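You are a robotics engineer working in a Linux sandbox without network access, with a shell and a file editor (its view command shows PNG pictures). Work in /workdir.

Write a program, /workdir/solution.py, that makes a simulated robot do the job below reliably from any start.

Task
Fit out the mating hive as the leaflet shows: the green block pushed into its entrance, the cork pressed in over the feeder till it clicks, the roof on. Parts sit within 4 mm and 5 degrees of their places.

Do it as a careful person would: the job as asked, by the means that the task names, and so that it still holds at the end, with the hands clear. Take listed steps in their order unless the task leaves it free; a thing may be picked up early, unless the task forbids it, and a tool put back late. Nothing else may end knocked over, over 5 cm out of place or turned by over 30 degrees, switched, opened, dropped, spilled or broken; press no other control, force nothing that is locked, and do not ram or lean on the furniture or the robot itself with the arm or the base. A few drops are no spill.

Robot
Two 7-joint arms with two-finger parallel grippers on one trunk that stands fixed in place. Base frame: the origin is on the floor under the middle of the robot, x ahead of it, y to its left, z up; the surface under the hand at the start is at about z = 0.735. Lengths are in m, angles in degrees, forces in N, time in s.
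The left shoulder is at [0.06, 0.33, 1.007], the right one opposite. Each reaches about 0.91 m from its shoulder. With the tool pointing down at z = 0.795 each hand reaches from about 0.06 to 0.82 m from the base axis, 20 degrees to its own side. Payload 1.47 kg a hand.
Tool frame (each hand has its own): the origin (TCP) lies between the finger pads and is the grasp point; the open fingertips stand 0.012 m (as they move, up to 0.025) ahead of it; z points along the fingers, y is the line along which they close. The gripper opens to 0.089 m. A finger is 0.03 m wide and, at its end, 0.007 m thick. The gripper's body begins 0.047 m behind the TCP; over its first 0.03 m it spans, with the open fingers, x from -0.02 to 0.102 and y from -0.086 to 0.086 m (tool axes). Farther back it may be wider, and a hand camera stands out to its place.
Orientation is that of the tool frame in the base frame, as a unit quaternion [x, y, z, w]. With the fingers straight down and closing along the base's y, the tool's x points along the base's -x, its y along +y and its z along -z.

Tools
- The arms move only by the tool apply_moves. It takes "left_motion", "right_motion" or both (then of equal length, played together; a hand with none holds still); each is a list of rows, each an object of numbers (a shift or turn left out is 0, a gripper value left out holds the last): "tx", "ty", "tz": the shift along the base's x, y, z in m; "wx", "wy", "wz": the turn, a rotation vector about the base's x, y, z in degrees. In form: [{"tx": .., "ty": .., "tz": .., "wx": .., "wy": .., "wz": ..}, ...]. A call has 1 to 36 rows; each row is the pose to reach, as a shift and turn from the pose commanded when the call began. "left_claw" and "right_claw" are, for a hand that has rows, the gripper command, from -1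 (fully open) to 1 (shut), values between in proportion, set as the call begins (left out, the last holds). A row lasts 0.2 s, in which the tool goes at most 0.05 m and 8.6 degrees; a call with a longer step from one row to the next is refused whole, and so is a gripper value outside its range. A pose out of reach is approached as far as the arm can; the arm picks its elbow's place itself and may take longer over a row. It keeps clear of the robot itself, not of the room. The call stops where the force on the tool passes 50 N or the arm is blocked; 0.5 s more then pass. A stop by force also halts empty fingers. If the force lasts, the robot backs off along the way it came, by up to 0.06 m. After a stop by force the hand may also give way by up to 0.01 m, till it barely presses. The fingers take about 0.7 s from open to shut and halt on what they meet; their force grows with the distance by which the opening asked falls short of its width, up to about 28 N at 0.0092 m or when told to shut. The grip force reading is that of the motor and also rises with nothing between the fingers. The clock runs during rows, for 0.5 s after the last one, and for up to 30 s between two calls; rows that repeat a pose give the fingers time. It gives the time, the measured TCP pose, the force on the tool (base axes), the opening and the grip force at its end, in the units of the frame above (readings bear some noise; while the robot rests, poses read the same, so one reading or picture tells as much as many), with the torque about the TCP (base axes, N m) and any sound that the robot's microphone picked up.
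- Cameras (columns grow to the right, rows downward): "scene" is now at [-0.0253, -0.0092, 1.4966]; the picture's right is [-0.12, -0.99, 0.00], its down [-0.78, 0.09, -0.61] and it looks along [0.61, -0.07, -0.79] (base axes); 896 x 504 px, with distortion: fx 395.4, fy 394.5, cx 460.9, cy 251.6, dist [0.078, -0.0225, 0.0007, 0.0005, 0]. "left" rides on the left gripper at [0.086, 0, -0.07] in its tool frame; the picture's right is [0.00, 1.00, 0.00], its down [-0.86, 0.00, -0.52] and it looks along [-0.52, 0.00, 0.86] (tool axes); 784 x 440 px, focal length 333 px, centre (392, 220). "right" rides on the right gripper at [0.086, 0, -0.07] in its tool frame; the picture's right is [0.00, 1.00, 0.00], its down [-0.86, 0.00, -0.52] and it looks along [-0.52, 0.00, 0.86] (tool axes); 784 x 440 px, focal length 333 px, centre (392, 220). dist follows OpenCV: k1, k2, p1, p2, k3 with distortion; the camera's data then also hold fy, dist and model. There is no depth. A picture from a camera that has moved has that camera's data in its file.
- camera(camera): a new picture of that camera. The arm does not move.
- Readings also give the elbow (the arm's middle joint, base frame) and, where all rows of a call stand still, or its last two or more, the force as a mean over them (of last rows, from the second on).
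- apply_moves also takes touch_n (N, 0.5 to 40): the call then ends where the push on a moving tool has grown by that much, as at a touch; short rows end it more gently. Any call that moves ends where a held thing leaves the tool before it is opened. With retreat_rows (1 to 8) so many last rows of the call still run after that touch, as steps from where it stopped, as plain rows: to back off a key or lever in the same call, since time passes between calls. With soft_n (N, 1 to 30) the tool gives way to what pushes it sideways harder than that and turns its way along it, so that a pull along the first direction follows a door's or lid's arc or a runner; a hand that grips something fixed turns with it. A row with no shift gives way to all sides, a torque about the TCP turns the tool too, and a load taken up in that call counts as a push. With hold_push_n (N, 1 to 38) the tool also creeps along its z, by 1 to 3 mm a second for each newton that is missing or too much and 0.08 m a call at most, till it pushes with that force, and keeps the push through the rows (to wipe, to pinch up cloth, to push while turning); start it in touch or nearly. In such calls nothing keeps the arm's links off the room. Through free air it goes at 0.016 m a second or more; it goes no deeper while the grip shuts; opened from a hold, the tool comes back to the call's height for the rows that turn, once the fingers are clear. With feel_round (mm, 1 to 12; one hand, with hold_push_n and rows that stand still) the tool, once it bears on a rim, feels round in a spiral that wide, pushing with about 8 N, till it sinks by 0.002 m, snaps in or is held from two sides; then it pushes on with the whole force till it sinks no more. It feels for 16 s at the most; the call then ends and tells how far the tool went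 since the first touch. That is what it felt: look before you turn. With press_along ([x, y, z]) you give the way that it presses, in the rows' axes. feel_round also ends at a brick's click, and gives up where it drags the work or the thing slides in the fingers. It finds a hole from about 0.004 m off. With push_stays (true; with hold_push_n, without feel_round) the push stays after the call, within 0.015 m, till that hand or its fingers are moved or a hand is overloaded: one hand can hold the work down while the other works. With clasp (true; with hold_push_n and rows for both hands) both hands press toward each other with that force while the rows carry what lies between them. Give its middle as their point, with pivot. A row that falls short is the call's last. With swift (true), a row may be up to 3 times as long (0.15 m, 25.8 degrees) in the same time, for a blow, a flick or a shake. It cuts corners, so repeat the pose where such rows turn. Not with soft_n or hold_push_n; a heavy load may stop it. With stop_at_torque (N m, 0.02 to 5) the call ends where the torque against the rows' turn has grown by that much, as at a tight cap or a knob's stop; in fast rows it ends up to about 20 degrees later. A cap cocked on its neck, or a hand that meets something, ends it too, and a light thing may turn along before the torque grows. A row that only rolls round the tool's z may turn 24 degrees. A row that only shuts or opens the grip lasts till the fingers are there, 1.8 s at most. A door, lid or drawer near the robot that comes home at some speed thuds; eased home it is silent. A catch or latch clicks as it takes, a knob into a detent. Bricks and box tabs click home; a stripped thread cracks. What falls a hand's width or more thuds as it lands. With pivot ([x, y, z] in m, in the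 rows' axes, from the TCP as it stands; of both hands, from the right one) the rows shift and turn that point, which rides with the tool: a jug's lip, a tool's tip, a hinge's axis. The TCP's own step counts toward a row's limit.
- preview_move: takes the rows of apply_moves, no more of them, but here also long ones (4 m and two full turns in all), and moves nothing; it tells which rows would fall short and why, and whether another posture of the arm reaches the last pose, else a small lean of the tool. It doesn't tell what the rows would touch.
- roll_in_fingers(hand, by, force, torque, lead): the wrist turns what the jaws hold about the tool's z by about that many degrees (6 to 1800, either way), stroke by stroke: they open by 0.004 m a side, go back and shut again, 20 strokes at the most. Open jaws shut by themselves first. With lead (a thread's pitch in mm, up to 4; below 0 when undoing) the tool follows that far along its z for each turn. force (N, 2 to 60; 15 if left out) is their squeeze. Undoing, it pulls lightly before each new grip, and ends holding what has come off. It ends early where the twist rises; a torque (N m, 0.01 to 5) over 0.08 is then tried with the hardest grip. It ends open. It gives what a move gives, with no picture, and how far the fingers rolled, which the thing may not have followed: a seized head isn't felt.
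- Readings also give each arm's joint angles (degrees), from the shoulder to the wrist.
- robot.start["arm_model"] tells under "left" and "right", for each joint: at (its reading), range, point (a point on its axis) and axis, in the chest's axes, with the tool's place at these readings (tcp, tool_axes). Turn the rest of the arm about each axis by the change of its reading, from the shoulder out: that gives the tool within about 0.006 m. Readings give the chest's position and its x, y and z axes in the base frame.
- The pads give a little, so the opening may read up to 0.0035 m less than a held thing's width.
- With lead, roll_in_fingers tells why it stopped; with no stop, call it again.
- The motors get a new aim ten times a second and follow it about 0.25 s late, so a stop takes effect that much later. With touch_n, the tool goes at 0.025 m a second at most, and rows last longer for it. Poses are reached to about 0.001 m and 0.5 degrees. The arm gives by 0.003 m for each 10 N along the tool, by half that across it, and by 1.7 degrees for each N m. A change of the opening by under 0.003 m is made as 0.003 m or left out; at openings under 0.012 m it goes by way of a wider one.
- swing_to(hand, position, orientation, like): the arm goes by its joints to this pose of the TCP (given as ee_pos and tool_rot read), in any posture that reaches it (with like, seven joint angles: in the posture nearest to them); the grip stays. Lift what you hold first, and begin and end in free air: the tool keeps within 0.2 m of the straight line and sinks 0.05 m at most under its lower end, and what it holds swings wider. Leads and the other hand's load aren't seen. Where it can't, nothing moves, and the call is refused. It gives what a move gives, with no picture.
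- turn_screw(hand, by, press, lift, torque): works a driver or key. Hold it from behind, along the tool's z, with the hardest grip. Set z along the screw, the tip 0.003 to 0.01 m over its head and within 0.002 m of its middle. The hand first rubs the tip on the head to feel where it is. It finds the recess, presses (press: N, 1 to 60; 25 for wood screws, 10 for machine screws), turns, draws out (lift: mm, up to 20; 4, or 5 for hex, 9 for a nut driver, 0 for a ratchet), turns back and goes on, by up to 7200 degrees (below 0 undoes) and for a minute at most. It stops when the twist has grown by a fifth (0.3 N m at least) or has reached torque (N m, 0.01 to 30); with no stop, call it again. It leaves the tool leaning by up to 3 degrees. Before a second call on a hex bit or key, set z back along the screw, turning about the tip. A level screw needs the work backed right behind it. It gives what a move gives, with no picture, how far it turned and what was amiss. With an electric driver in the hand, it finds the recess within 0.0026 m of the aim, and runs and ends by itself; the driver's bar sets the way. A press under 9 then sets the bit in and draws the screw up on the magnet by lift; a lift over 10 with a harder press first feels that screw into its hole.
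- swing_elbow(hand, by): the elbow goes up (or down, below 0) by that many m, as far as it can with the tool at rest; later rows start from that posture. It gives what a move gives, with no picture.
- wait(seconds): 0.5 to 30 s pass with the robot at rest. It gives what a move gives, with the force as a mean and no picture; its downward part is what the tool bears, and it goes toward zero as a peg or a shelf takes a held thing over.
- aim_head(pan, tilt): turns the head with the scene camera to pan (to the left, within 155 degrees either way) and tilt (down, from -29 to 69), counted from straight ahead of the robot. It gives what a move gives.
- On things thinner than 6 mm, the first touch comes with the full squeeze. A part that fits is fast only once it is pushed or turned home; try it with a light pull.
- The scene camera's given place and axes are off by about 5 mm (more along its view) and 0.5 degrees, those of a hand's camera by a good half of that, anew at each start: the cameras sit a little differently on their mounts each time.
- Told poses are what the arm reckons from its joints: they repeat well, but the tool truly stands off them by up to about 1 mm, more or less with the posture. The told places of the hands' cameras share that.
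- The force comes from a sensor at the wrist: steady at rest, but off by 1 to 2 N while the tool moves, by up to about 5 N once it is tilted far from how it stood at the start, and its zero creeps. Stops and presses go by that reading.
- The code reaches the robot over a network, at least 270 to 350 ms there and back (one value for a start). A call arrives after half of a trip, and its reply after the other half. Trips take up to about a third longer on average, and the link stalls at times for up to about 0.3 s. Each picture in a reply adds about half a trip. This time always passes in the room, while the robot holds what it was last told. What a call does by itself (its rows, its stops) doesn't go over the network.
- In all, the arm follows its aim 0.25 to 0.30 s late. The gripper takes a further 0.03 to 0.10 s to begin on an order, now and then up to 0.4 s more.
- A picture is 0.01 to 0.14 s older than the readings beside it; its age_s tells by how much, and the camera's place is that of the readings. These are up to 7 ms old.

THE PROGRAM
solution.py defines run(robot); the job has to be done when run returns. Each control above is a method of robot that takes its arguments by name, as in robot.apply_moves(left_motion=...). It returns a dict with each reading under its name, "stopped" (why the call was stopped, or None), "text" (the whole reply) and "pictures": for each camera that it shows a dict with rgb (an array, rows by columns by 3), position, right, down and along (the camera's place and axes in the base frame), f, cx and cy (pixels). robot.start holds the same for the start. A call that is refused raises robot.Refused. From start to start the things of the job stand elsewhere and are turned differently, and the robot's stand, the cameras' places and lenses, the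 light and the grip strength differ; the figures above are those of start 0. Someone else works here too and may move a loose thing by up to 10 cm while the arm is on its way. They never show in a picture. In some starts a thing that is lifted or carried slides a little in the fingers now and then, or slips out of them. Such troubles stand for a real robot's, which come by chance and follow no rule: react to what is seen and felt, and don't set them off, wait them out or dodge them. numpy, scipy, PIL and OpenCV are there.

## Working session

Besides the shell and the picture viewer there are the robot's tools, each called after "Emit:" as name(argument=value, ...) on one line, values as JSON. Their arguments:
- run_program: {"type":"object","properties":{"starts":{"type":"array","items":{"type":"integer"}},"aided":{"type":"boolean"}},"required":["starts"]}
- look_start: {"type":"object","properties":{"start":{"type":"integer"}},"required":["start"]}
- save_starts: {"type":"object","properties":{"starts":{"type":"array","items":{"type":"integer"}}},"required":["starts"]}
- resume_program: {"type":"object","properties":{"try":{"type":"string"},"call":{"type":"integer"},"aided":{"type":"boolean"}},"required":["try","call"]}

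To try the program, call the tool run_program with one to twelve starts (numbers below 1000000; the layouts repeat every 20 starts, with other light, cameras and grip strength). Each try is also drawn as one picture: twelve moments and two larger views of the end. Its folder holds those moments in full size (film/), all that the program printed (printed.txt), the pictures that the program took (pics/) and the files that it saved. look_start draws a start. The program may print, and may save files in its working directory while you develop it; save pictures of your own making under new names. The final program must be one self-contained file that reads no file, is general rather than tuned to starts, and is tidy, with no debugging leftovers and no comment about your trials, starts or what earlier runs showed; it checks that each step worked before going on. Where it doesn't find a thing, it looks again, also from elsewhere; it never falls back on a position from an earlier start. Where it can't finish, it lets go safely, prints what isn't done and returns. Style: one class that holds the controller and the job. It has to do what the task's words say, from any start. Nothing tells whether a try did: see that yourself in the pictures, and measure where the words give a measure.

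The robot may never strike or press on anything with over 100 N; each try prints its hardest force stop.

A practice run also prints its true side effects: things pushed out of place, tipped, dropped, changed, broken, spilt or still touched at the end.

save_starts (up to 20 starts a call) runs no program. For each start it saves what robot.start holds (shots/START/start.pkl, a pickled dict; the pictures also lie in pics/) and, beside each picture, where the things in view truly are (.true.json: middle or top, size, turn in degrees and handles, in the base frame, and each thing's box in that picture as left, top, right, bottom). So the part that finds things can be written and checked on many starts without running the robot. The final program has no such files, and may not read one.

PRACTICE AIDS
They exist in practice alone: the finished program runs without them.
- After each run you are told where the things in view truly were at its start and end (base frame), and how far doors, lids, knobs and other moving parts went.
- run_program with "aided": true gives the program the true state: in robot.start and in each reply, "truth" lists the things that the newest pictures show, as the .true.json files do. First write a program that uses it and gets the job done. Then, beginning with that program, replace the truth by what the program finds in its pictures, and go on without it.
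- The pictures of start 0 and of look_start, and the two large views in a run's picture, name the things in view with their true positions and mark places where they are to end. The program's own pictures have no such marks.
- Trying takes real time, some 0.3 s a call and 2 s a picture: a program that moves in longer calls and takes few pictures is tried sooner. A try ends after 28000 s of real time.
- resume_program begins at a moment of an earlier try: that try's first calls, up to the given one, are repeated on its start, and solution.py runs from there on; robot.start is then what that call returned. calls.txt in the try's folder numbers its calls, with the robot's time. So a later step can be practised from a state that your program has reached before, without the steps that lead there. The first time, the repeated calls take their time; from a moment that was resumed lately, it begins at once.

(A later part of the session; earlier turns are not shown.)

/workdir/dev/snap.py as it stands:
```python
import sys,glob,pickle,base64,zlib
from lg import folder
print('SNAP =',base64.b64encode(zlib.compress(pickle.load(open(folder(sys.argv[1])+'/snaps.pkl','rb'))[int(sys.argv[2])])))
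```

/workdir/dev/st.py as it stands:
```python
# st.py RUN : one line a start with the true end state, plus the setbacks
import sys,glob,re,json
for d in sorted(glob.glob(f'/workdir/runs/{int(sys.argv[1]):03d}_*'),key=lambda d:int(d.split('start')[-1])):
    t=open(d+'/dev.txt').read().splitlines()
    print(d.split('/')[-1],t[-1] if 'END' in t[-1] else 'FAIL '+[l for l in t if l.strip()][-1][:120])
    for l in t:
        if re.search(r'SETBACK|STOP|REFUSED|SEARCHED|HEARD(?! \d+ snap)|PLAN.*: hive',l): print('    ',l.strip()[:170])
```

Emit:
run_program(starts=[0,1,2,3,4,6,8,14,15,16], aided=true)

```text
start 0: the program ran to its end; ended at 511 s after 211 calls; force stops 0; side effects: none; picture: runs/014_start0/film.png
truly, at the start (base frame, m): hive box middle [0.609, -0.225, 0.798], turned -85.0 degrees; wax frame middle [0.63, 0.144, 0.801], turned -90.0 degrees; wax frame middle [0.63, 0.102, 0.801], turned -90.0 degrees; wax frame middle [0.63, 0.06, 0.801], turned -90.0 degrees; wax frame middle [0.63, 0.018, 0.801], turned -90.0 degrees; queen excluder middle [0.63, -0.028, 0.796], turned -90.0 degrees; feeder tub middle [0.418, 0.251, 0.786], turned -99.0 degrees; entrance block middle [0.578, 0.287, 0.746], turned 90.0 degrees; crown board middle [0.42, -0.288, 0.747], turned -85.0 degrees; hive roof middle [0.623, -0.528, 0.776], turned 73.0 degrees; cork middle [0.374, -0.068, 0.747], turned 85.0 degrees
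truly, at the end (base frame, m): hive box middle [0.609, -0.225, 0.798], turned -86.0 degrees; wax frame middle [0.473, 0.243, 0.743], turned -116.0 degrees; wax frame middle [0.626, -0.176, 0.803], turned -86.0 degrees; wax frame middle [0.628, -0.209, 0.803], turned -86.0 degrees; wax frame middle [0.63, -0.242, 0.803], turned -86.0 degrees; queen excluder middle [0.633, -0.269, 0.798], turned -86.0 degrees; feeder tub middle [0.636, -0.3, 0.798], turned 94.0 degrees; entrance block middle [0.555, -0.194, 0.758], turned -86.0 degrees; crown board middle [0.42, -0.288, 0.747], turned -85.0 degrees; hive roof middle [0.623, -0.528, 0.776], turned 73.0 degrees; cork middle [0.374, -0.068, 0.747], turned 85.0 degrees
failed

start 1: the program ran to its end; ended at 582 s after 264 calls; force stops 0; side effects: none; picture: runs/014_start1/film.png
truly, at the start (base frame, m): hive box middle [0.518, -0.163, 0.798], turned -97.0 degrees; wax frame middle [0.53, 0.244, 0.801], turned -90.0 degrees; wax frame middle [0.53, 0.202, 0.801], turned -90.0 degrees; wax frame middle [0.53, 0.16, 0.801], turned -90.0 degrees; wax frame middle [0.53, 0.118, 0.801], turned -90.0 degrees; queen excluder middle [0.53, 0.072, 0.796], turned -90.0 degrees; feeder tub middle [0.375, 0.103, 0.786], turned -157.0 degrees; entrance block middle [0.565, 0.006, 0.746], turned -20.0 degrees; crown board middle [0.332, -0.162, 0.747], turned -95.0 degrees; hive roof middle [0.484, -0.431, 0.776], turned 0.0 degrees; cork middle [0.45, 0.001, 0.747], turned 114.0 degrees; hive leaflet middle [0.742, -0.068, 0.868], turned -90.0 degrees
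truly, at the end (base frame, m): hive box middle [0.494, -0.183, 0.798], turned -110.0 degrees; wax frame middle [0.541, -0.113, 0.803], turned -111.0 degrees; wax frame middle [0.53, -0.145, 0.803], turned -111.0 degrees; wax frame middle [0.519, -0.176, 0.803], turned -111.0 degrees; wax frame middle [0.507, -0.208, 0.803], turned -110.0 degrees; queen excluder middle [0.497, -0.232, 0.798], turned -110.0 degrees; feeder tub middle [0.486, -0.261, 0.798], turned -111.0 degrees; entrance block middle [0.458, -0.133, 0.758], turned -111.0 degrees; crown board middle [0.513, -0.19, 0.865], turned -110.0 degrees; hive roof middle [0.513, -0.189, 0.888], turned 70.0 degrees; cork middle [0.486, -0.262, 0.865], turned 74.0 degrees

start 2: the program ran to its end; ended at 834 s after 350 calls; force stops 0; side effects: none; picture: runs/014_start2/film.png
truly, at the start (base frame, m): hive box middle [0.568, -0.154, 0.798], turned 98.0 degrees; wax frame middle [0.58, 0.294, 0.801], turned -90.0 degrees; wax frame middle [0.58, 0.252, 0.801], turned -90.0 degrees; wax frame middle [0.58, 0.21, 0.801], turned -90.0 degrees; wax frame middle [0.58, 0.168, 0.801], turned -90.0 degrees; queen excluder middle [0.58, 0.122, 0.796], turned -90.0 degrees; feeder tub middle [0.368, 0.252, 0.786], turned -90.0 degrees; entrance block middle [0.356, 0.132, 0.746], turned -27.0 degrees; crown board middle [0.365, -0.084, 0.747], turned -92.0 degrees; hive roof middle [0.491, -0.459, 0.776], turned 17.0 degrees; cork middle [0.625, 0.034, 0.747], turned -79.0 degrees
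truly, at the end (base frame, m): hive box middle [0.568, -0.154, 0.798], turned 97.0 degrees; entrance block middle [0.624, -0.182, 0.758], turned 97.0 degrees; crown board middle [0.549, -0.156, 0.865], turned 97.0 degrees; hive roof middle [0.549, -0.158, 0.888], turned 97.0 degrees; cork middle [0.539, -0.08, 0.865], turned -164.0 degrees

start 3: the program ran to its end; ended at 571 s after 252 calls; force stops 0; side effects: none; picture: runs/014_start3/film.png
truly, at the start (base frame, m): hive box middle [0.582, -0.171, 0.798], turned -83.0 degrees; wax frame middle [0.58, 0.194, 0.801], turned -90.0 degrees; wax frame middle [0.58, 0.152, 0.801], turned -90.0 degrees; wax frame middle [0.58, 0.11, 0.801], turned -90.0 degrees; wax frame middle [0.58, 0.068, 0.801], turned -90.0 degrees; queen excluder middle [0.58, 0.022, 0.796], turned -90.0 degrees; feeder tub middle [0.468, 0.241, 0.786], turned 167.0 degrees; entrance block middle [0.39, 0.087, 0.746], turned -145.0 degrees; crown board middle [0.393, -0.124, 0.747], turned -83.0 degrees; hive roof middle [0.508, -0.503, 0.776], turned -148.0 degrees; cork middle [0.686, 0.141, 0.747], turned 53.0 degrees
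truly, at the end (base frame, m): hive box middle [0.582, -0.17, 0.798], turned -83.0 degrees; entrance block middle [0.527, -0.142, 0.758], turned -83.0 degrees; crown board middle [0.603, -0.168, 0.865], turned -83.0 degrees; hive roof middle [0.602, -0.166, 0.888], turned 97.0 degrees; cork middle [0.612, -0.245, 0.865], turned -57.0 degrees

start 4: the program ran to its end; ended at 531 s after 237 calls; force stops 0; side effects: none; picture: runs/014_start4/film.png
truly, at the start (base frame, m): hive box middle [0.578, -0.254, 0.798], turned -99.0 degrees; wax frame middle [0.58, 0.144, 0.801], turned -90.0 degrees; wax frame middle [0.58, 0.102, 0.801], turned -90.0 degrees; wax frame middle [0.58, 0.06, 0.801], turned -90.0 degrees; wax frame middle [0.58, 0.018, 0.801], turned -90.0 degrees; queen excluder middle [0.58, -0.028, 0.796], turned -90.0 degrees; feeder tub middle [0.416, 0.128, 0.786], turned 85.0 degrees; entrance block middle [0.588, 0.249, 0.746], turned 63.0 degrees; crown board middle [0.382, -0.272, 0.747], turned -93.0 degrees; hive roof middle [0.573, -0.568, 0.776], turned -162.0 degrees; cork middle [0.352, -0.081, 0.747], turned -178.0 degrees
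truly, at the end (base frame, m): hive box middle [0.59, -0.257, 0.798], turned -101.0 degrees; wax frame middle [0.625, -0.179, 0.803], turned -101.0 degrees; entrance block middle [0.546, -0.214, 0.758], turned -101.0 degrees; crown board middle [0.61, -0.26, 0.865], turned -100.0 degrees; hive roof middle [0.611, -0.259, 0.888], turned 79.0 degrees; cork middle [0.596, -0.336, 0.865], turned -161.0 degrees

start 6: the program ran to its end; ended at 623 s after 220 calls; force stops 0; side effects: none; picture: runs/014_start6/film.png
truly, at the start (base frame, m): hive box middle [0.476, -0.322, 0.798], turned -76.0 degrees; wax frame middle [0.48, 0.094, 0.801], turned -90.0 degrees; wax frame middle [0.48, 0.052, 0.801], turned -90.0 degrees; wax frame middle [0.48, 0.01, 0.801], turned -90.0 degrees; wax frame middle [0.48, -0.032, 0.801], turned -90.0 degrees; queen excluder middle [0.48, -0.078, 0.796], turned -90.0 degrees; feeder tub middle [0.353, 0.215, 0.786], turned -171.0 degrees; entrance block middle [0.35, -0.082, 0.746], turned -176.0 degrees; crown board middle [0.273, -0.274, 0.747], turned -84.0 degrees; hive roof middle [0.531, -0.655, 0.776], turned -108.0 degrees; cork middle [0.371, 0.006, 0.747], turned 129.0 degrees; hive leaflet middle [0.732, -0.211, 0.868], turned -92.0 degrees
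truly, at the end (base frame, m): hive box middle [0.48, -0.321, 0.798], turned -77.0 degrees; wax frame middle [0.48, 0.094, 0.801], turned -90.0 degrees; wax frame middle [0.48, 0.052, 0.801], turned -90.0 degrees; wax frame middle [0.48, 0.01, 0.801], turned -90.0 degrees; wax frame middle [0.481, -0.031, 0.801], turned -90.0 degrees; queen excluder middle [0.509, -0.36, 0.798], turned -77.0 degrees; feeder tub middle [0.517, -0.392, 0.798], turned 103.0 degrees; entrance block middle [0.423, -0.3, 0.758], turned -77.0 degrees; crown board middle [0.273, -0.274, 0.747], turned -84.0 degrees; hive roof middle [0.531, -0.655, 0.776], turned -108.0 degrees; cork middle [0.371, 0.006, 0.747], turned 129.0 degrees
failed

start 8: the program ran to its end; ended at 298 s after 114 calls; force stops 0; side effects: porch hive feeder is still touched; picture: runs/014_start8/film.png
truly, at the start (base frame, m): hive box middle [0.519, -0.103, 0.798], turned -82.0 degrees; wax frame middle [0.53, 0.244, 0.801], turned -90.0 degrees; wax frame middle [0.53, 0.202, 0.801], turned -90.0 degrees; wax frame middle [0.53, 0.16, 0.801], turned -90.0 degrees; wax frame middle [0.53, 0.118, 0.801], turned -90.0 degrees; queen excluder middle [0.53, 0.072, 0.796], turned -90.0 degrees; feeder tub middle [0.668, 0.305, 0.786], turned 122.0 degrees; entrance block middle [0.379, 0.146, 0.746], turned 43.0 degrees; crown board middle [0.326, -0.168, 0.747], turned -98.0 degrees; hive roof middle [0.481, -0.454, 0.776], turned -143.0 degrees; cork middle [0.336, 0.04, 0.747], turned -8.0 degrees
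truly, at the end (base frame, m): hive box middle [0.52, -0.103, 0.798], turned -82.0 degrees; wax frame middle [0.53, 0.244, 0.801], turned -90.0 degrees; wax frame middle [0.53, 0.202, 0.801], turned -90.0 degrees; queen excluder middle [0.547, -0.144, 0.798], turned -82.0 degrees; feeder tub middle [0.351, 0.027, 0.81], turned -180.0 degrees; entrance block middle [0.465, -0.075, 0.758], turned -82.0 degrees; crown board middle [0.326, -0.168, 0.747], turned -98.0 degrees; hive roof middle [0.481, -0.454, 0.776], turned -143.0 degrees; cork middle [0.336, 0.04, 0.747], turned -8.0 degrees
failed

start 14: the program ran to its end; ended at 392 s after 242 calls; force stops 0; side effects: porch hive excluder is still touched; picture: runs/014_start14/film.png
truly, at the start (base frame, m): hive box middle [0.514, -0.186, 0.798], turned 80.0 degrees; wax frame middle [0.53, 0.244, 0.801], turned -90.0 degrees; wax frame middle [0.53, 0.202, 0.801], turned -90.0 degrees; wax frame middle [0.53, 0.16, 0.801], turned -90.0 degrees; wax frame middle [0.53, 0.118, 0.801], turned -90.0 degrees; queen excluder middle [0.53, 0.072, 0.796], turned -90.0 degrees; feeder tub middle [0.36, 0.267, 0.786], turned -119.0 degrees; entrance block middle [0.407, 0.129, 0.746], turned -56.0 degrees; crown board middle [0.325, -0.178, 0.747], turned -92.0 degrees; hive roof middle [0.597, -0.549, 0.776], turned -169.0 degrees; cork middle [0.588, 0.003, 0.747], turned 171.0 degrees; hive leaflet middle [0.757, -0.101, 0.868], turned -93.0 degrees
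truly, at the end (base frame, m): hive box middle [0.49, -0.226, 0.798], turned 89.0 degrees; wax frame middle [0.53, 0.244, 0.801], turned -90.0 degrees; wax frame middle [0.53, 0.202, 0.801], turned -90.0 degrees; wax frame middle [0.53, 0.16, 0.801], turned -90.0 degrees; wax frame middle [0.53, 0.118, 0.801], turned -90.0 degrees; queen excluder middle [0.442, -0.179, 0.901], turned -91.0 degrees; feeder tub middle [0.36, 0.267, 0.786], turned -119.0 degrees; entrance block middle [0.541, -0.261, 0.758], turned 89.0 degrees; crown board middle [0.325, -0.178, 0.747], turned -92.0 degrees; hive roof middle [0.597, -0.549, 0.776], turned -169.0 degrees; cork middle [0.588, 0.003, 0.747], turned 171.0 degrees; hive leaflet middle [0.757, -0.101, 0.868], turned -93.0 degrees
failed

start 15: the program ran to its end; ended at 283 s after 107 calls; force stops 0; side effects: porch hive block is still touched; porch hive leaflet is still touched; picture: runs/014_start15/film.png
truly, at the start (base frame, m): hive box middle [0.541, -0.203, 0.798], turned 89.0 degrees; wax frame middle [0.53, 0.144, 0.801], turned -90.0 degrees; wax frame middle [0.53, 0.102, 0.801], turned -90.0 degrees; wax frame middle [0.53, 0.06, 0.801], turned -90.0 degrees; wax frame middle [0.53, 0.018, 0.801], turned -90.0 degrees; queen excluder middle [0.53, -0.028, 0.796], turned -90.0 degrees; feeder tub middle [0.324, 0.189, 0.786], turned 36.0 degrees; entrance block middle [0.324, -0.056, 0.746], turned 74.0 degrees; crown board middle [0.333, -0.222, 0.747], turned 100.0 degrees; hive roof middle [0.419, -0.492, 0.776], turned -8.0 degrees; cork middle [0.412, 0.021, 0.747], turned -171.0 degrees
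truly, at the end (base frame, m): hive box middle [0.541, -0.203, 0.798], turned 89.0 degrees; wax frame middle [0.53, 0.144, 0.801], turned -90.0 degrees; wax frame middle [0.53, 0.102, 0.801], turned -90.0 degrees; wax frame middle [0.53, 0.06, 0.801], turned -90.0 degrees; wax frame middle [0.53, 0.018, 0.801], turned -90.0 degrees; queen excluder middle [0.53, -0.028, 0.796], turned -90.0 degrees; feeder tub middle [0.324, 0.189, 0.786], turned 36.0 degrees; entrance block middle [0.615, -0.24, 0.778], turned 88.0 degrees; crown board middle [0.333, -0.222, 0.747], turned 100.0 degrees; hive roof middle [0.419, -0.492, 0.776], turned -8.0 degrees; cork middle [0.412, 0.021, 0.747], turned -171.0 degrees; hive leaflet middle [0.796, -0.258, 0.868], turned -94.0 degrees
failed

start 16: the program ran to its end; ended at 754 s after 327 calls; force stops 0; side effects: none; picture: runs/014_start16/film.png
truly, at the start (base frame, m): hive box middle [0.577, -0.115, 0.798], turned -180.0 degrees; wax frame middle [0.58, 0.194, 0.801], turned -90.0 degrees; wax frame middle [0.58, 0.152, 0.801], turned -90.0 degrees; wax frame middle [0.58, 0.11, 0.801], turned -90.0 degrees; wax frame middle [0.58, 0.068, 0.801], turned -90.0 degrees; queen excluder middle [0.58, 0.022, 0.796], turned -90.0 degrees; feeder tub middle [0.407, 0.288, 0.786], turned -8.0 degrees; entrance block middle [0.499, 0.283, 0.746], turned 11.0 degrees; crown board middle [0.36, -0.193, 0.747], turned -91.0 degrees; hive roof middle [0.538, -0.484, 0.776], turned 78.0 degrees; cork middle [0.473, 0.168, 0.747], turned -89.0 degrees
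truly, at the end (base frame, m): hive box middle [0.59, -0.166, 0.798], turned 153.0 degrees; wax frame middle [0.594, -0.19, 0.803], turned -27.0 degrees; wax frame middle [0.624, -0.206, 0.803], turned -27.0 degrees; wax frame middle [0.655, -0.221, 0.803], turned -27.0 degrees; queen excluder middle [0.54, -0.164, 0.798], turned -27.0 degrees; feeder tub middle [0.512, -0.15, 0.798], turned -27.0 degrees; entrance block middle [0.643, -0.136, 0.758], turned 153.0 degrees; crown board middle [0.581, -0.184, 0.865], turned 153.0 degrees; hive roof middle [0.581, -0.184, 0.888], turned 153.0 degrees; cork middle [0.512, -0.149, 0.865], turned 126.0 degrees
```

```bash
cd /workdir/dev; python3 st.py 14 | cut -c1-150
```

```text
014_start0 FAIL <run_path>.Setback: there is no room to fit the frame 4
     HEARD 61 thud
     STOP 61 stopped in row 4 (right hand): the held thing left the tool; the commanded pose is now the measured one
     !! SETBACK 61 the feeder slipped out of the fingers
     HEARD 79 thud
     STOP 79 stopped in row 7 (right hand): the held thing left the tool; the commanded pose is now the measured one
     !! SETBACK 79 the feeder slipped out of the fingers
     !! SETBACK 172 the rack isn't where it was
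     !! SETBACK 181 the rack isn't where it was
     HEARD 189 thud
     STOP 189 stopped in row 7 (left hand): the held thing left the tool; the commanded pose is now the measured one
     !! SETBACK 189 the frame 4 slipped out of the fingers
     !! SETBACK 200 there is no room to fit the frame 4
     !! SETBACK 211 there is no room to fit the frame 4
014_start1 264 t582 END
     14 t30 PLAN block : hive right lean 0 cost 0.2 to [512.7 -190.2 735.0 | -0.1 0.1 -110.7] cpu 14
014_start2 350 t834 END
     !! SETBACK 162 the frame 3 doesn't sit right
     !! SETBACK 173 there is no room to fit the frame 3
     REFUSED 273 swing_to it found no way there; nothing moved
     !! SETBACK 273 the arm doesn't get there
     !! SETBACK 305 the hive isn't where it was
     !! SETBACK 314 the hive isn't where it was
     !! SETBACK 323 the hive isn't where it was
     !! SETBACK 332 the hive isn't where it was
014_start3 252 t571 END
014_start4 237 t531 END
014_start6 FAIL <run_path>.Setback: there is no room to fit the frame 1
     STOP 96 stopped in row 5 (right hand): the held thing left the tool; the commanded pose is now the measured one
     !! SETBACK 96 the frame 1 slipped out of the fingers
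     !! SETBACK 127 there is no room to fit the frame 1
     !! SETBACK 158 there is no room to fit the frame 1
     !! SETBACK 189 there is no room to fit the frame 1
     !! SETBACK 220 there is no room to fit the frame 1
014_start8 FAIL <run_path>.Setback: the feeder can't be set down there
     !! SETBACK 64 the feeder can't be set down there
     !! SETBACK 77 the feeder can't be set down there
     !! SETBACK 89 the feeder can't be set down there
     !! SETBACK 102 the feeder can't be set down there
     !! SETBACK 114 the feeder can't be set down there
014_start14 FAIL <run_path>.Setback: the excluder doesn't go into its place
     !! SETBACK 50 the excluder doesn't sit right
     !! SETBACK 107 the excluder doesn't go into its place
     !! SETBACK 150 the excluder doesn't go into its place
     !! SETBACK 193 the excluder doesn't go into its place
     !! SETBACK 242 the excluder doesn't go into its place
014_start15 FAIL <run_path>.Setback: the hand met something on its way down
     !! SETBACK 33 the fingers missed the block
     !! SETBACK 71 the hand met something on its way down
     !! SETBACK 83 the hand met something on its way down
     !! SETBACK 95 the hand met something on its way down
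     !! SETBACK 107 the hand met something on its way down
014_start16 327 t754 END
     14 t28 PLAN block : hive right lean 0 cost 0.2 to [576.1 -185.2 735.3 | 0.1 0.1 152.5] cpu 15
     !! SETBACK 30 the fingers met something on their way to the block
     !! SETBACK 47 the fingers met something on their way to the block
     83 t230 obs hive moved 55.0 0.4 SEARCHED err 0.8 0.4 -0.3 yaw 0.0 tilt 0
     !! SETBACK 83 the block can't be lined up
     97 t265 PLAN block : hive right lean 0 cost 0.2 to [580.4 -182.6 735.5 | 0.1 0.1 153.1] cpu 10
     !! SETBACK 144 the excluder doesn't sit right
```

```bash
cd /workdir/dev; wc -l src/*.py; cat build.sh; cat ed.py; cat drv.py
```

```text
  121 src/10_geometry.py
  128 src/20_shapes.py
  271 src/30_vision.py
  137 src/40_reach.py
  702 src/50_job.py
 1359 total
#!/bin/sh
# build.sh [final | drv.py [RUN CALL]]
cd /workdir/dev
cat src/*.py > sol.py
if [ "$1" = final ]; then cp sol.py ../solution.py
elif [ -n "$1" ]; then { cat sol.py rec.py; [ -n "$2" ] && python3 snap.py $2 $3; cat "$1"; } > ../solution.py; fi
def sub(p,a,b):
    s=open(p).read();assert s.count(a)==1,(s.count(a),a);open(p,'w').write(s.replace(a,b))
def between(p,a,b,new):
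    s=open(p).read();i=s.index(a);j=s.index(b,i);open(p,'w').write(s[:i]+new+s[j:])
G,SH,VI,RE,J=['src/%s.py'%n for n in('10_geometry','20_shapes','30_vision','40_reach','50_job')]

_S=Setback
class Setback(RuntimeError):
    def __init__(s,m):
        super().__init__(m); say('!! SETBACK',len(_R.log)-1,m)
class Dev(HiveFitter):
    def n(s): return f'{len(s.robot.log)-1} t{s.robot.t:.0f}'
    def survey(s,*a,**k):
        t0=_tm.process_time();super().survey(*a,**k)
        say(s.n(),'survey cpu %.0f'%(_tm.process_time()-t0),'; '.join(f'{t.name} {versus(s.robot,t)}' for t in s.things.values() if not t.base))
    def plan(s,part):
        t0=_tm.process_time();p=super().plan(part)
        say(s.n(),'PLAN',part.name,':',p.thing.name,p.hand.side,'lean %.0f cost %.1f'%(lean(p.grip.tool),p.cost),'' if p.spot is None else 'to '+six(p.spot),'cpu %.0f'%(_tm.process_time()-t0))
        return p
    def confirm(s,view,thing):
        r=super().confirm(view,thing);s.robot.last=r;return r
    def observe(s,view,thing):
        old=thing.pose;super().observe(view,thing);r=s.robot.last
        say('  ',s.n(),'obs',thing.name,'moved %.1f %.1f'%apart(old,thing.pose),'SEARCHED' if not r else 'sh %.2f col %.2f n %d'%(r.share,r.colour,r.count),versus(s.robot,thing))
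    def observe_held(s,view,hand):
        old=hand.grasp;f=super().observe_held(view,hand)
        say('  ',s.n(),'held',six(inv(hand.grasp)@old),' '.join('%.2f/%d'%(x.share,x.count) for x in f),'w%.1f'%hand.opening,versus(s.robot,hand.holds))
        return f
    def take(s,hand,thing,grip):
        r=super().take(hand,thing,grip);say('  ',s.n(),'took' if r else 'REPLAN','w%.1f'%hand.opening,hand.force);return r
    def let_go(s,hand):
        say('  ',s.n(),'let go at',six(inv(s.hive.pose)@hand.holds.pose) if s.hive.pose is not None else '',hand.force);super().let_go(hand)
    def inspect(s,hand,part,*a):
        p=super().inspect(hand,part,*a);say('  ',s.n(),'inspect',six(p),versus(s.robot,part),'| hive',versus(s.robot,s.hive));return p
def run(robot):
    global _R
    np.set_printoptions(suppress=True, linewidth=170,precision=1)
    _R=robot=Rec(robot)
    try:
        J=Dev(robot)
        if 'SNAP' in globals(): restore(J,SNAP); J.take_in(robot.start)
        robot.job=J
        if 'SNAP' in globals(): J.parts=J.parts
        J.run(); say(J.n(),'END')
    except Exception:
        say(_tb.format_exc()[-900:]); print('failed')
    finally: robot.save()
```

```bash
cd /workdir/dev; cat src/10_geometry.py src/20_shapes.py
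```

```text
"""Fits out the mating hive: entrance block, queen excluder, feeder, frames, crown board, cork, roof.

Every thing has a model made of convex solids. The models are matched to the pictures to find the
things, and they are used to choose grasps that leave room for the hand. Lengths are in mm, angles
in degrees, forces in N; a pose is a 4 x 4 matrix.
"""
from functools import cache
from itertools import combinations, product
from types import SimpleNamespace as Record

import cv2
import numpy as np
from numpy.linalg import inv, norm
from scipy.spatial import ConvexHull
from scipy.spatial.transform import Rotation


# ---------------------------------------------------------------- geometry

def pose(shift=(0, 0, 0), turn=(0, 0, 0)):
    """The pose with this origin and this rotation vector."""
    matrix = np.eye(4)
    matrix[:3, :3] = cv2.Rodrigues(np.radians(turn, dtype=float))[0]
    matrix[:3, 3] = shift
    return matrix


def shifted(x=0, y=0, z=0):
    return pose((x, y, z))


def turned(x=0, y=0, z=0):
    return pose(turn=(x, y, z))


def turn_of(matrix):
    return Rotation.from_matrix(matrix[:3, :3]).as_rotvec(degrees=True)


def yaw_of(matrix):
    return np.degrees(np.arctan2(matrix[1, 0], matrix[0, 0]))


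def apart(a, b):
    """The distance and the angle between two poses."""
    return norm(a[:3, 3] - b[:3, 3]), norm(turn_of(inv(a) @ b))


def carried(matrix, points):
    return np.asarray(points, float) @ matrix[:3, :3].T + matrix[:3, 3]


def unit(vectors):
    return vectors / (norm(vectors, axis=-1, keepdims=True) + 1e-12)


def box(x, y, z):
    """Corners of a box; each extent is a pair of limits or a half width."""
    return np.array(list(product(*[(-e, e) if np.isscalar(e) else e for e in (x, y, z)])), float)


def drum(radius, z, x=0):
    """Corners of an upright cylinder between the two heights z."""
    angles = np.radians(np.arange(0, 360, 15))
    return np.array([(x + radius * np.cos(a), radius * np.sin(a), h) for a in angles for h in z])


def make_shape(solids, spacing=3.0):
    """Turns (colour, corners) solids into face planes and points along the edges."""
    planes, colours, owner, points, tangents = [], [], [], [], []
    for index, (colour, corners) in enumerate(solids):
        faces = ConvexHull(corners).equations
        faces = faces[np.unique(faces.round(4) + 0.0, axis=0, return_index=True)[1]]
        planes += list(faces)
        colours += [list(COLOURS).index(colour)] * len(faces)
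        owner += [index] * len(faces)
        on_face = np.abs(corners @ faces[:, :3].T + faces[:, 3]) < 1e-3
        for a, b in combinations(range(len(corners)), 2):
            if np.sum(on_face[a] & on_face[b]) >= 2:
                edge = corners[b] - corners[a]
                count = max(1, round(norm(edge) / spacing))
                points += [corners[a] + edge * (k + 0.5) / count for k in range(count)]
                tangents += [unit(edge)] * count
    planes, corners = np.array(planes), np.vstack([corners for _, corners in solids])
    low, high = corners.min(0), corners.max(0)
    return Record(normals=planes[:, :3], offsets=-planes[:, 3], colours=np.array(colours),
                  owner=np.array(owner), first=np.searchsorted(owner, range(len(solids))),
                  points=np.array(points), tangents=np.array(tangents), corners=corners,
                  low=low, high=high, middle=(low + high) / 2)


def cast(shape, in_camera, rays):
    """Depth at which each camera ray meets the shape (or inf), and the face it meets (or -1)."""
    to_shape = inv(in_camera)
    origin, rays = to_shape[:3, 3], rays @ to_shape[:3, :3].T + 1e-9
    depth, face = np.full(len(rays), np.inf), np.full(len(rays), -1)
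    bounds = np.sort([(shape.low - origin) / rays, (shape.high - origin) / rays], axis=0)
    near = np.flatnonzero(np.maximum(bounds[0].max(1), 0) < bounds[1].min(1))
    if len(near):
        slope = rays[near] @ shape.normals.T + 1e-12
        cross = (shape.offsets - shape.normals @ origin) / slope
        inward = np.where(slope < 0, cross, -np.inf)
        enter = np.maximum.reduceat(inward, shape.first, axis=1)
        leave = np.minimum.reduceat(np.where(slope > 0, cross, np.inf), shape.first, axis=1)
        enter[(enter >= leave) | (enter <= 0)] = np.inf
        depth[near] = enter.min(1)
        face[near] = np.where(shape.owner == enter.argmin(1)[:, None], inward, -np.inf).argmax(1)
        face[np.isinf(depth)] = -1
    return depth, face


def room(points, shape, where, enough=25.0):
    """How far the nearest of the points keeps from a shape, up to `enough`."""
    local = (points - where[:3, 3]) @ where[:3, :3]
    local = local[np.all((local > shape.low - enough) & (local < shape.high + enough), axis=1)]
    if not len(local):
        return enough
    outside = np.maximum.reduceat(local @ shape.normals.T - shape.offsets, shape.first, axis=1)
    return min(enough, outside.min())


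# ---------------------------------------------------------------- the things

# Mean and spread of each colour's tint: red over green, blue over green and lightness (see tint_of).
COLOURS = {
    "blue": ((-0.47, 0.55, 0.0), (0.16, 0.17, 1.2)),
    "red": ((1.35, -0.12, -1.2), (0.32, 0.15, 0.8)),
    "green": ((-0.8, -0.5, -0.6), (0.2, 0.11, 0.8)),
    "yellow": ((0.27, -1.28, -0.3), (0.1, 0.2, 0.7)),
    "felt": ((-0.27, -0.01, -0.6), (0.07, 0.06, 0.45)),
    "pine": ((0.35, -0.52, 0.2), (0.09, 0.1, 0.8)),
    "ply": ((0.26, -0.38, -0.55), (0.08, 0.09, 0.7)),
    "beech": ((0.43, -0.36, -0.6), (0.08, 0.06, 0.7)),
    "cork": ((0.49, -0.48, 0.0), (0.1, 0.09, 0.7)),
    "wax": ((0.38, -0.8, -1.3), (0.1, 0.2, 0.6)),
    "steel": ((-0.05, 0.14, 0.4), (0.1, 0.14, 1.3)),
    "white": ((-0.02, 0.02, 0.7), (0.1, 0.1, 0.9)),
    "black": ((0.0, 0.05, -1.6), (0.08, 0.08, 0.45)),
    "hole": ((0.3, -0.15, -1.9), (0.25, 0.15, 0.5)),
    "table": ((0.28, -0.12, -0.85), (0.08, 0.06, 0.4)),
}
COLOUR_MEANS, COLOUR_SPREADS = np.transpose(list(COLOURS.values()), (1, 0, 2))

# The hive's x runs toward the feeder's bay, and the entrance is in the wall at -y.
RIM, LEDGE, FLOOR = 126, 118, 12
ENTRANCE_X, RAILS_X, FEEDER_X, HOLE_X = -35, 45, 76.5, 77
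HIVE_NOTCHES = (19, -15, -49, -83)
RACK_NOTCHES = (63, 21, -21, -63)


def hive_solids():
    door = (ENTRANCE_X - 25, ENTRANCE_X + 25)
    solids = [("ply", box(114, 68, (0, FLOOR))),
              ("yellow", box((-85, 15), (-108, -68), (0, FLOOR))),
              ("blue", box((-114, door[0]), (-68, -52), (FLOOR, 102))),
              ("blue", box(door, (-68, -52), (31, 102))),
              ("blue", box((door[1], 114), (-68, -52), (FLOOR, 102))),
              ("blue", box(114, (52, 68), (FLOOR, 102)))]
    teeth = np.reshape(sorted([-107, 107] + [x + e for x in HIVE_NOTCHES for e in (-9, 9)]), (-1, 2))
    for side in (-1, 1):
        ledge = (52 * side, 61 * side)
        solids += [("blue", box((102 * side, 114 * side), 52, (FLOOR, 102))),
                   ("blue", box((107 * side, 114 * side), 61, (102, RIM))),
                   ("blue", box(114, (61 * side, 68 * side), (102, RIM))),
                   ("ply", box((102 * side, 107 * side), 52, (102, LEDGE)))]
        solids += [("ply", box((RAILS_X + 3 * s, RAILS_X + 6.5 * s), (47 * side, 52 * side), (FLOOR, 102)))
                   for s in (-1, 1)]
        solids += [("ply", np.vstack([box((a, b), ledge, (102, LEDGE - 2)),
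                                      box((a + 2, b - 2), ledge, [LEDGE])])) for a, b in teeth]
    return solids


def frame_solids():
    return [("pine", box(8, 60, (-14, 0))), ("pine", box(7, 40.5, (-96, -91))),
            ("pine", box(7, (-47, -40.5), (-96, -14))), ("pine", box(7, (40.5, 47), (-96, -14))),
            ("wax", box(1, 40.5, (-91, -14)))]


def excluder_solids():
    return [("steel", box(2, 51, (-103, 0)))]


def rack_solids():
    solids = [("beech", box((-88, 131), 66, (0, 10)))]
    teeth = np.reshape(sorted([-87, 87] + [x + e for x in RACK_NOTCHES for e in (-10.5, 10.5)]), (-1, 2))
    for side in (-1, 1):
        rail = (52 * side, 66 * side)
        solids += [("beech", box(87, rail, (85, 100))),
                   ("beech", box((109 + 4.5 * side, 109 + 14 * side), 45, (10, 35)))]
        solids += [("beech", box(tuple(x), rail, (100, 104))) for x in teeth]
        solids += [("beech", box(tuple(x), rail, (10, 85))) for x in teeth[[0, -1]]]
    return solids


def feeder_solids():
    solids = [("red", box(20, 47, (0, 3))), ("white", box(20, 5, (58, 102)))]
    for side in (-1, 1):
        solids += [("red", box((20 * side, 23 * side), 50, (0, 102))),
                   ("red", box(20, (47 * side, 50 * side), (0, 102)))]
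    return solids


def block_solids():
    return [("green", np.vstack([box(29, (-19, 3), (0.9, 21.1)), box(29, (-18.1, 2.1), (0, 22))])),
            ("green", np.vstack([box(24, (2, 17.5), (0, 18)), box(22, [19], (1.5, 16.5))]))]


def board_solids():
    return [("pine", box(106, 60, (0, 6))), ("beech", box(40, 9, (6, 24))),
            ("hole", drum(11, (1, 6.02), HOLE_X))]


def cork_solids():
    return [("cork", np.vstack([drum(15, (6, 22.5)), drum(13.6, [24])])), ("cork", drum(10.5, (0, 6)))]


def roof_solids():
    solids = [("white", np.vstack([box(123, 77, (0, 34)), box(123, [0], [58])])),
              ("white", box(128, 9, (60, 82)))]
    return solids + [("felt", np.vstack([box(128, [0], (59, 63)), box(128, [y], (33.5, 37.5))]))
                     for y in (-83, 83)]


def leaflet_solids():
    return [("white", np.vstack([box(210, (-96, -93), [0]), box(210, (93, 96), [265])]))]


def fingertip(opening):
    """How far the fingertips stand ahead of the TCP; the fingers swing on links 55 long."""
    return np.sqrt(55 ** 2 - (opening / 2 - 8.9) ** 2) - 30.5


def finger_solids(opening):
    solids = []
    for side in (-1, 1):
        for corners in (box(15.2, (0.4, 2), (-38, -0.5)), box(16.3, (2, 6.9), (-37, -2.7)),
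                        box(10.8, (6.9, 12), (-45, -11)), box(17, (5, 19), (-54, -38)),
                        np.vstack([box(9, (8, 22), [-50]), box(9, (28, 42), (-82, -70))])):
            solids.append(("black", (corners + (0, opening / 2, fingertip(opening))) * (1, side, 1)))
    return solids


def wrist_solids():
    """The gripper's body, the wrist and its bulge behind it, and the hand camera on its bracket."""
    return [("white", np.vstack([box(20, 50, [-47]), box(25, 52, [-85]), drum(37, [-150])])),
            ("white", drum(39, (-290, -150))),
            ("white", box((-54, -20), 19, (-150, -82))),
            ("black", np.vstack([box([20], 22, (-110, -67)), box([97], 15, (-100, -66)), box([105], 15, (-95, -82))]))]
```

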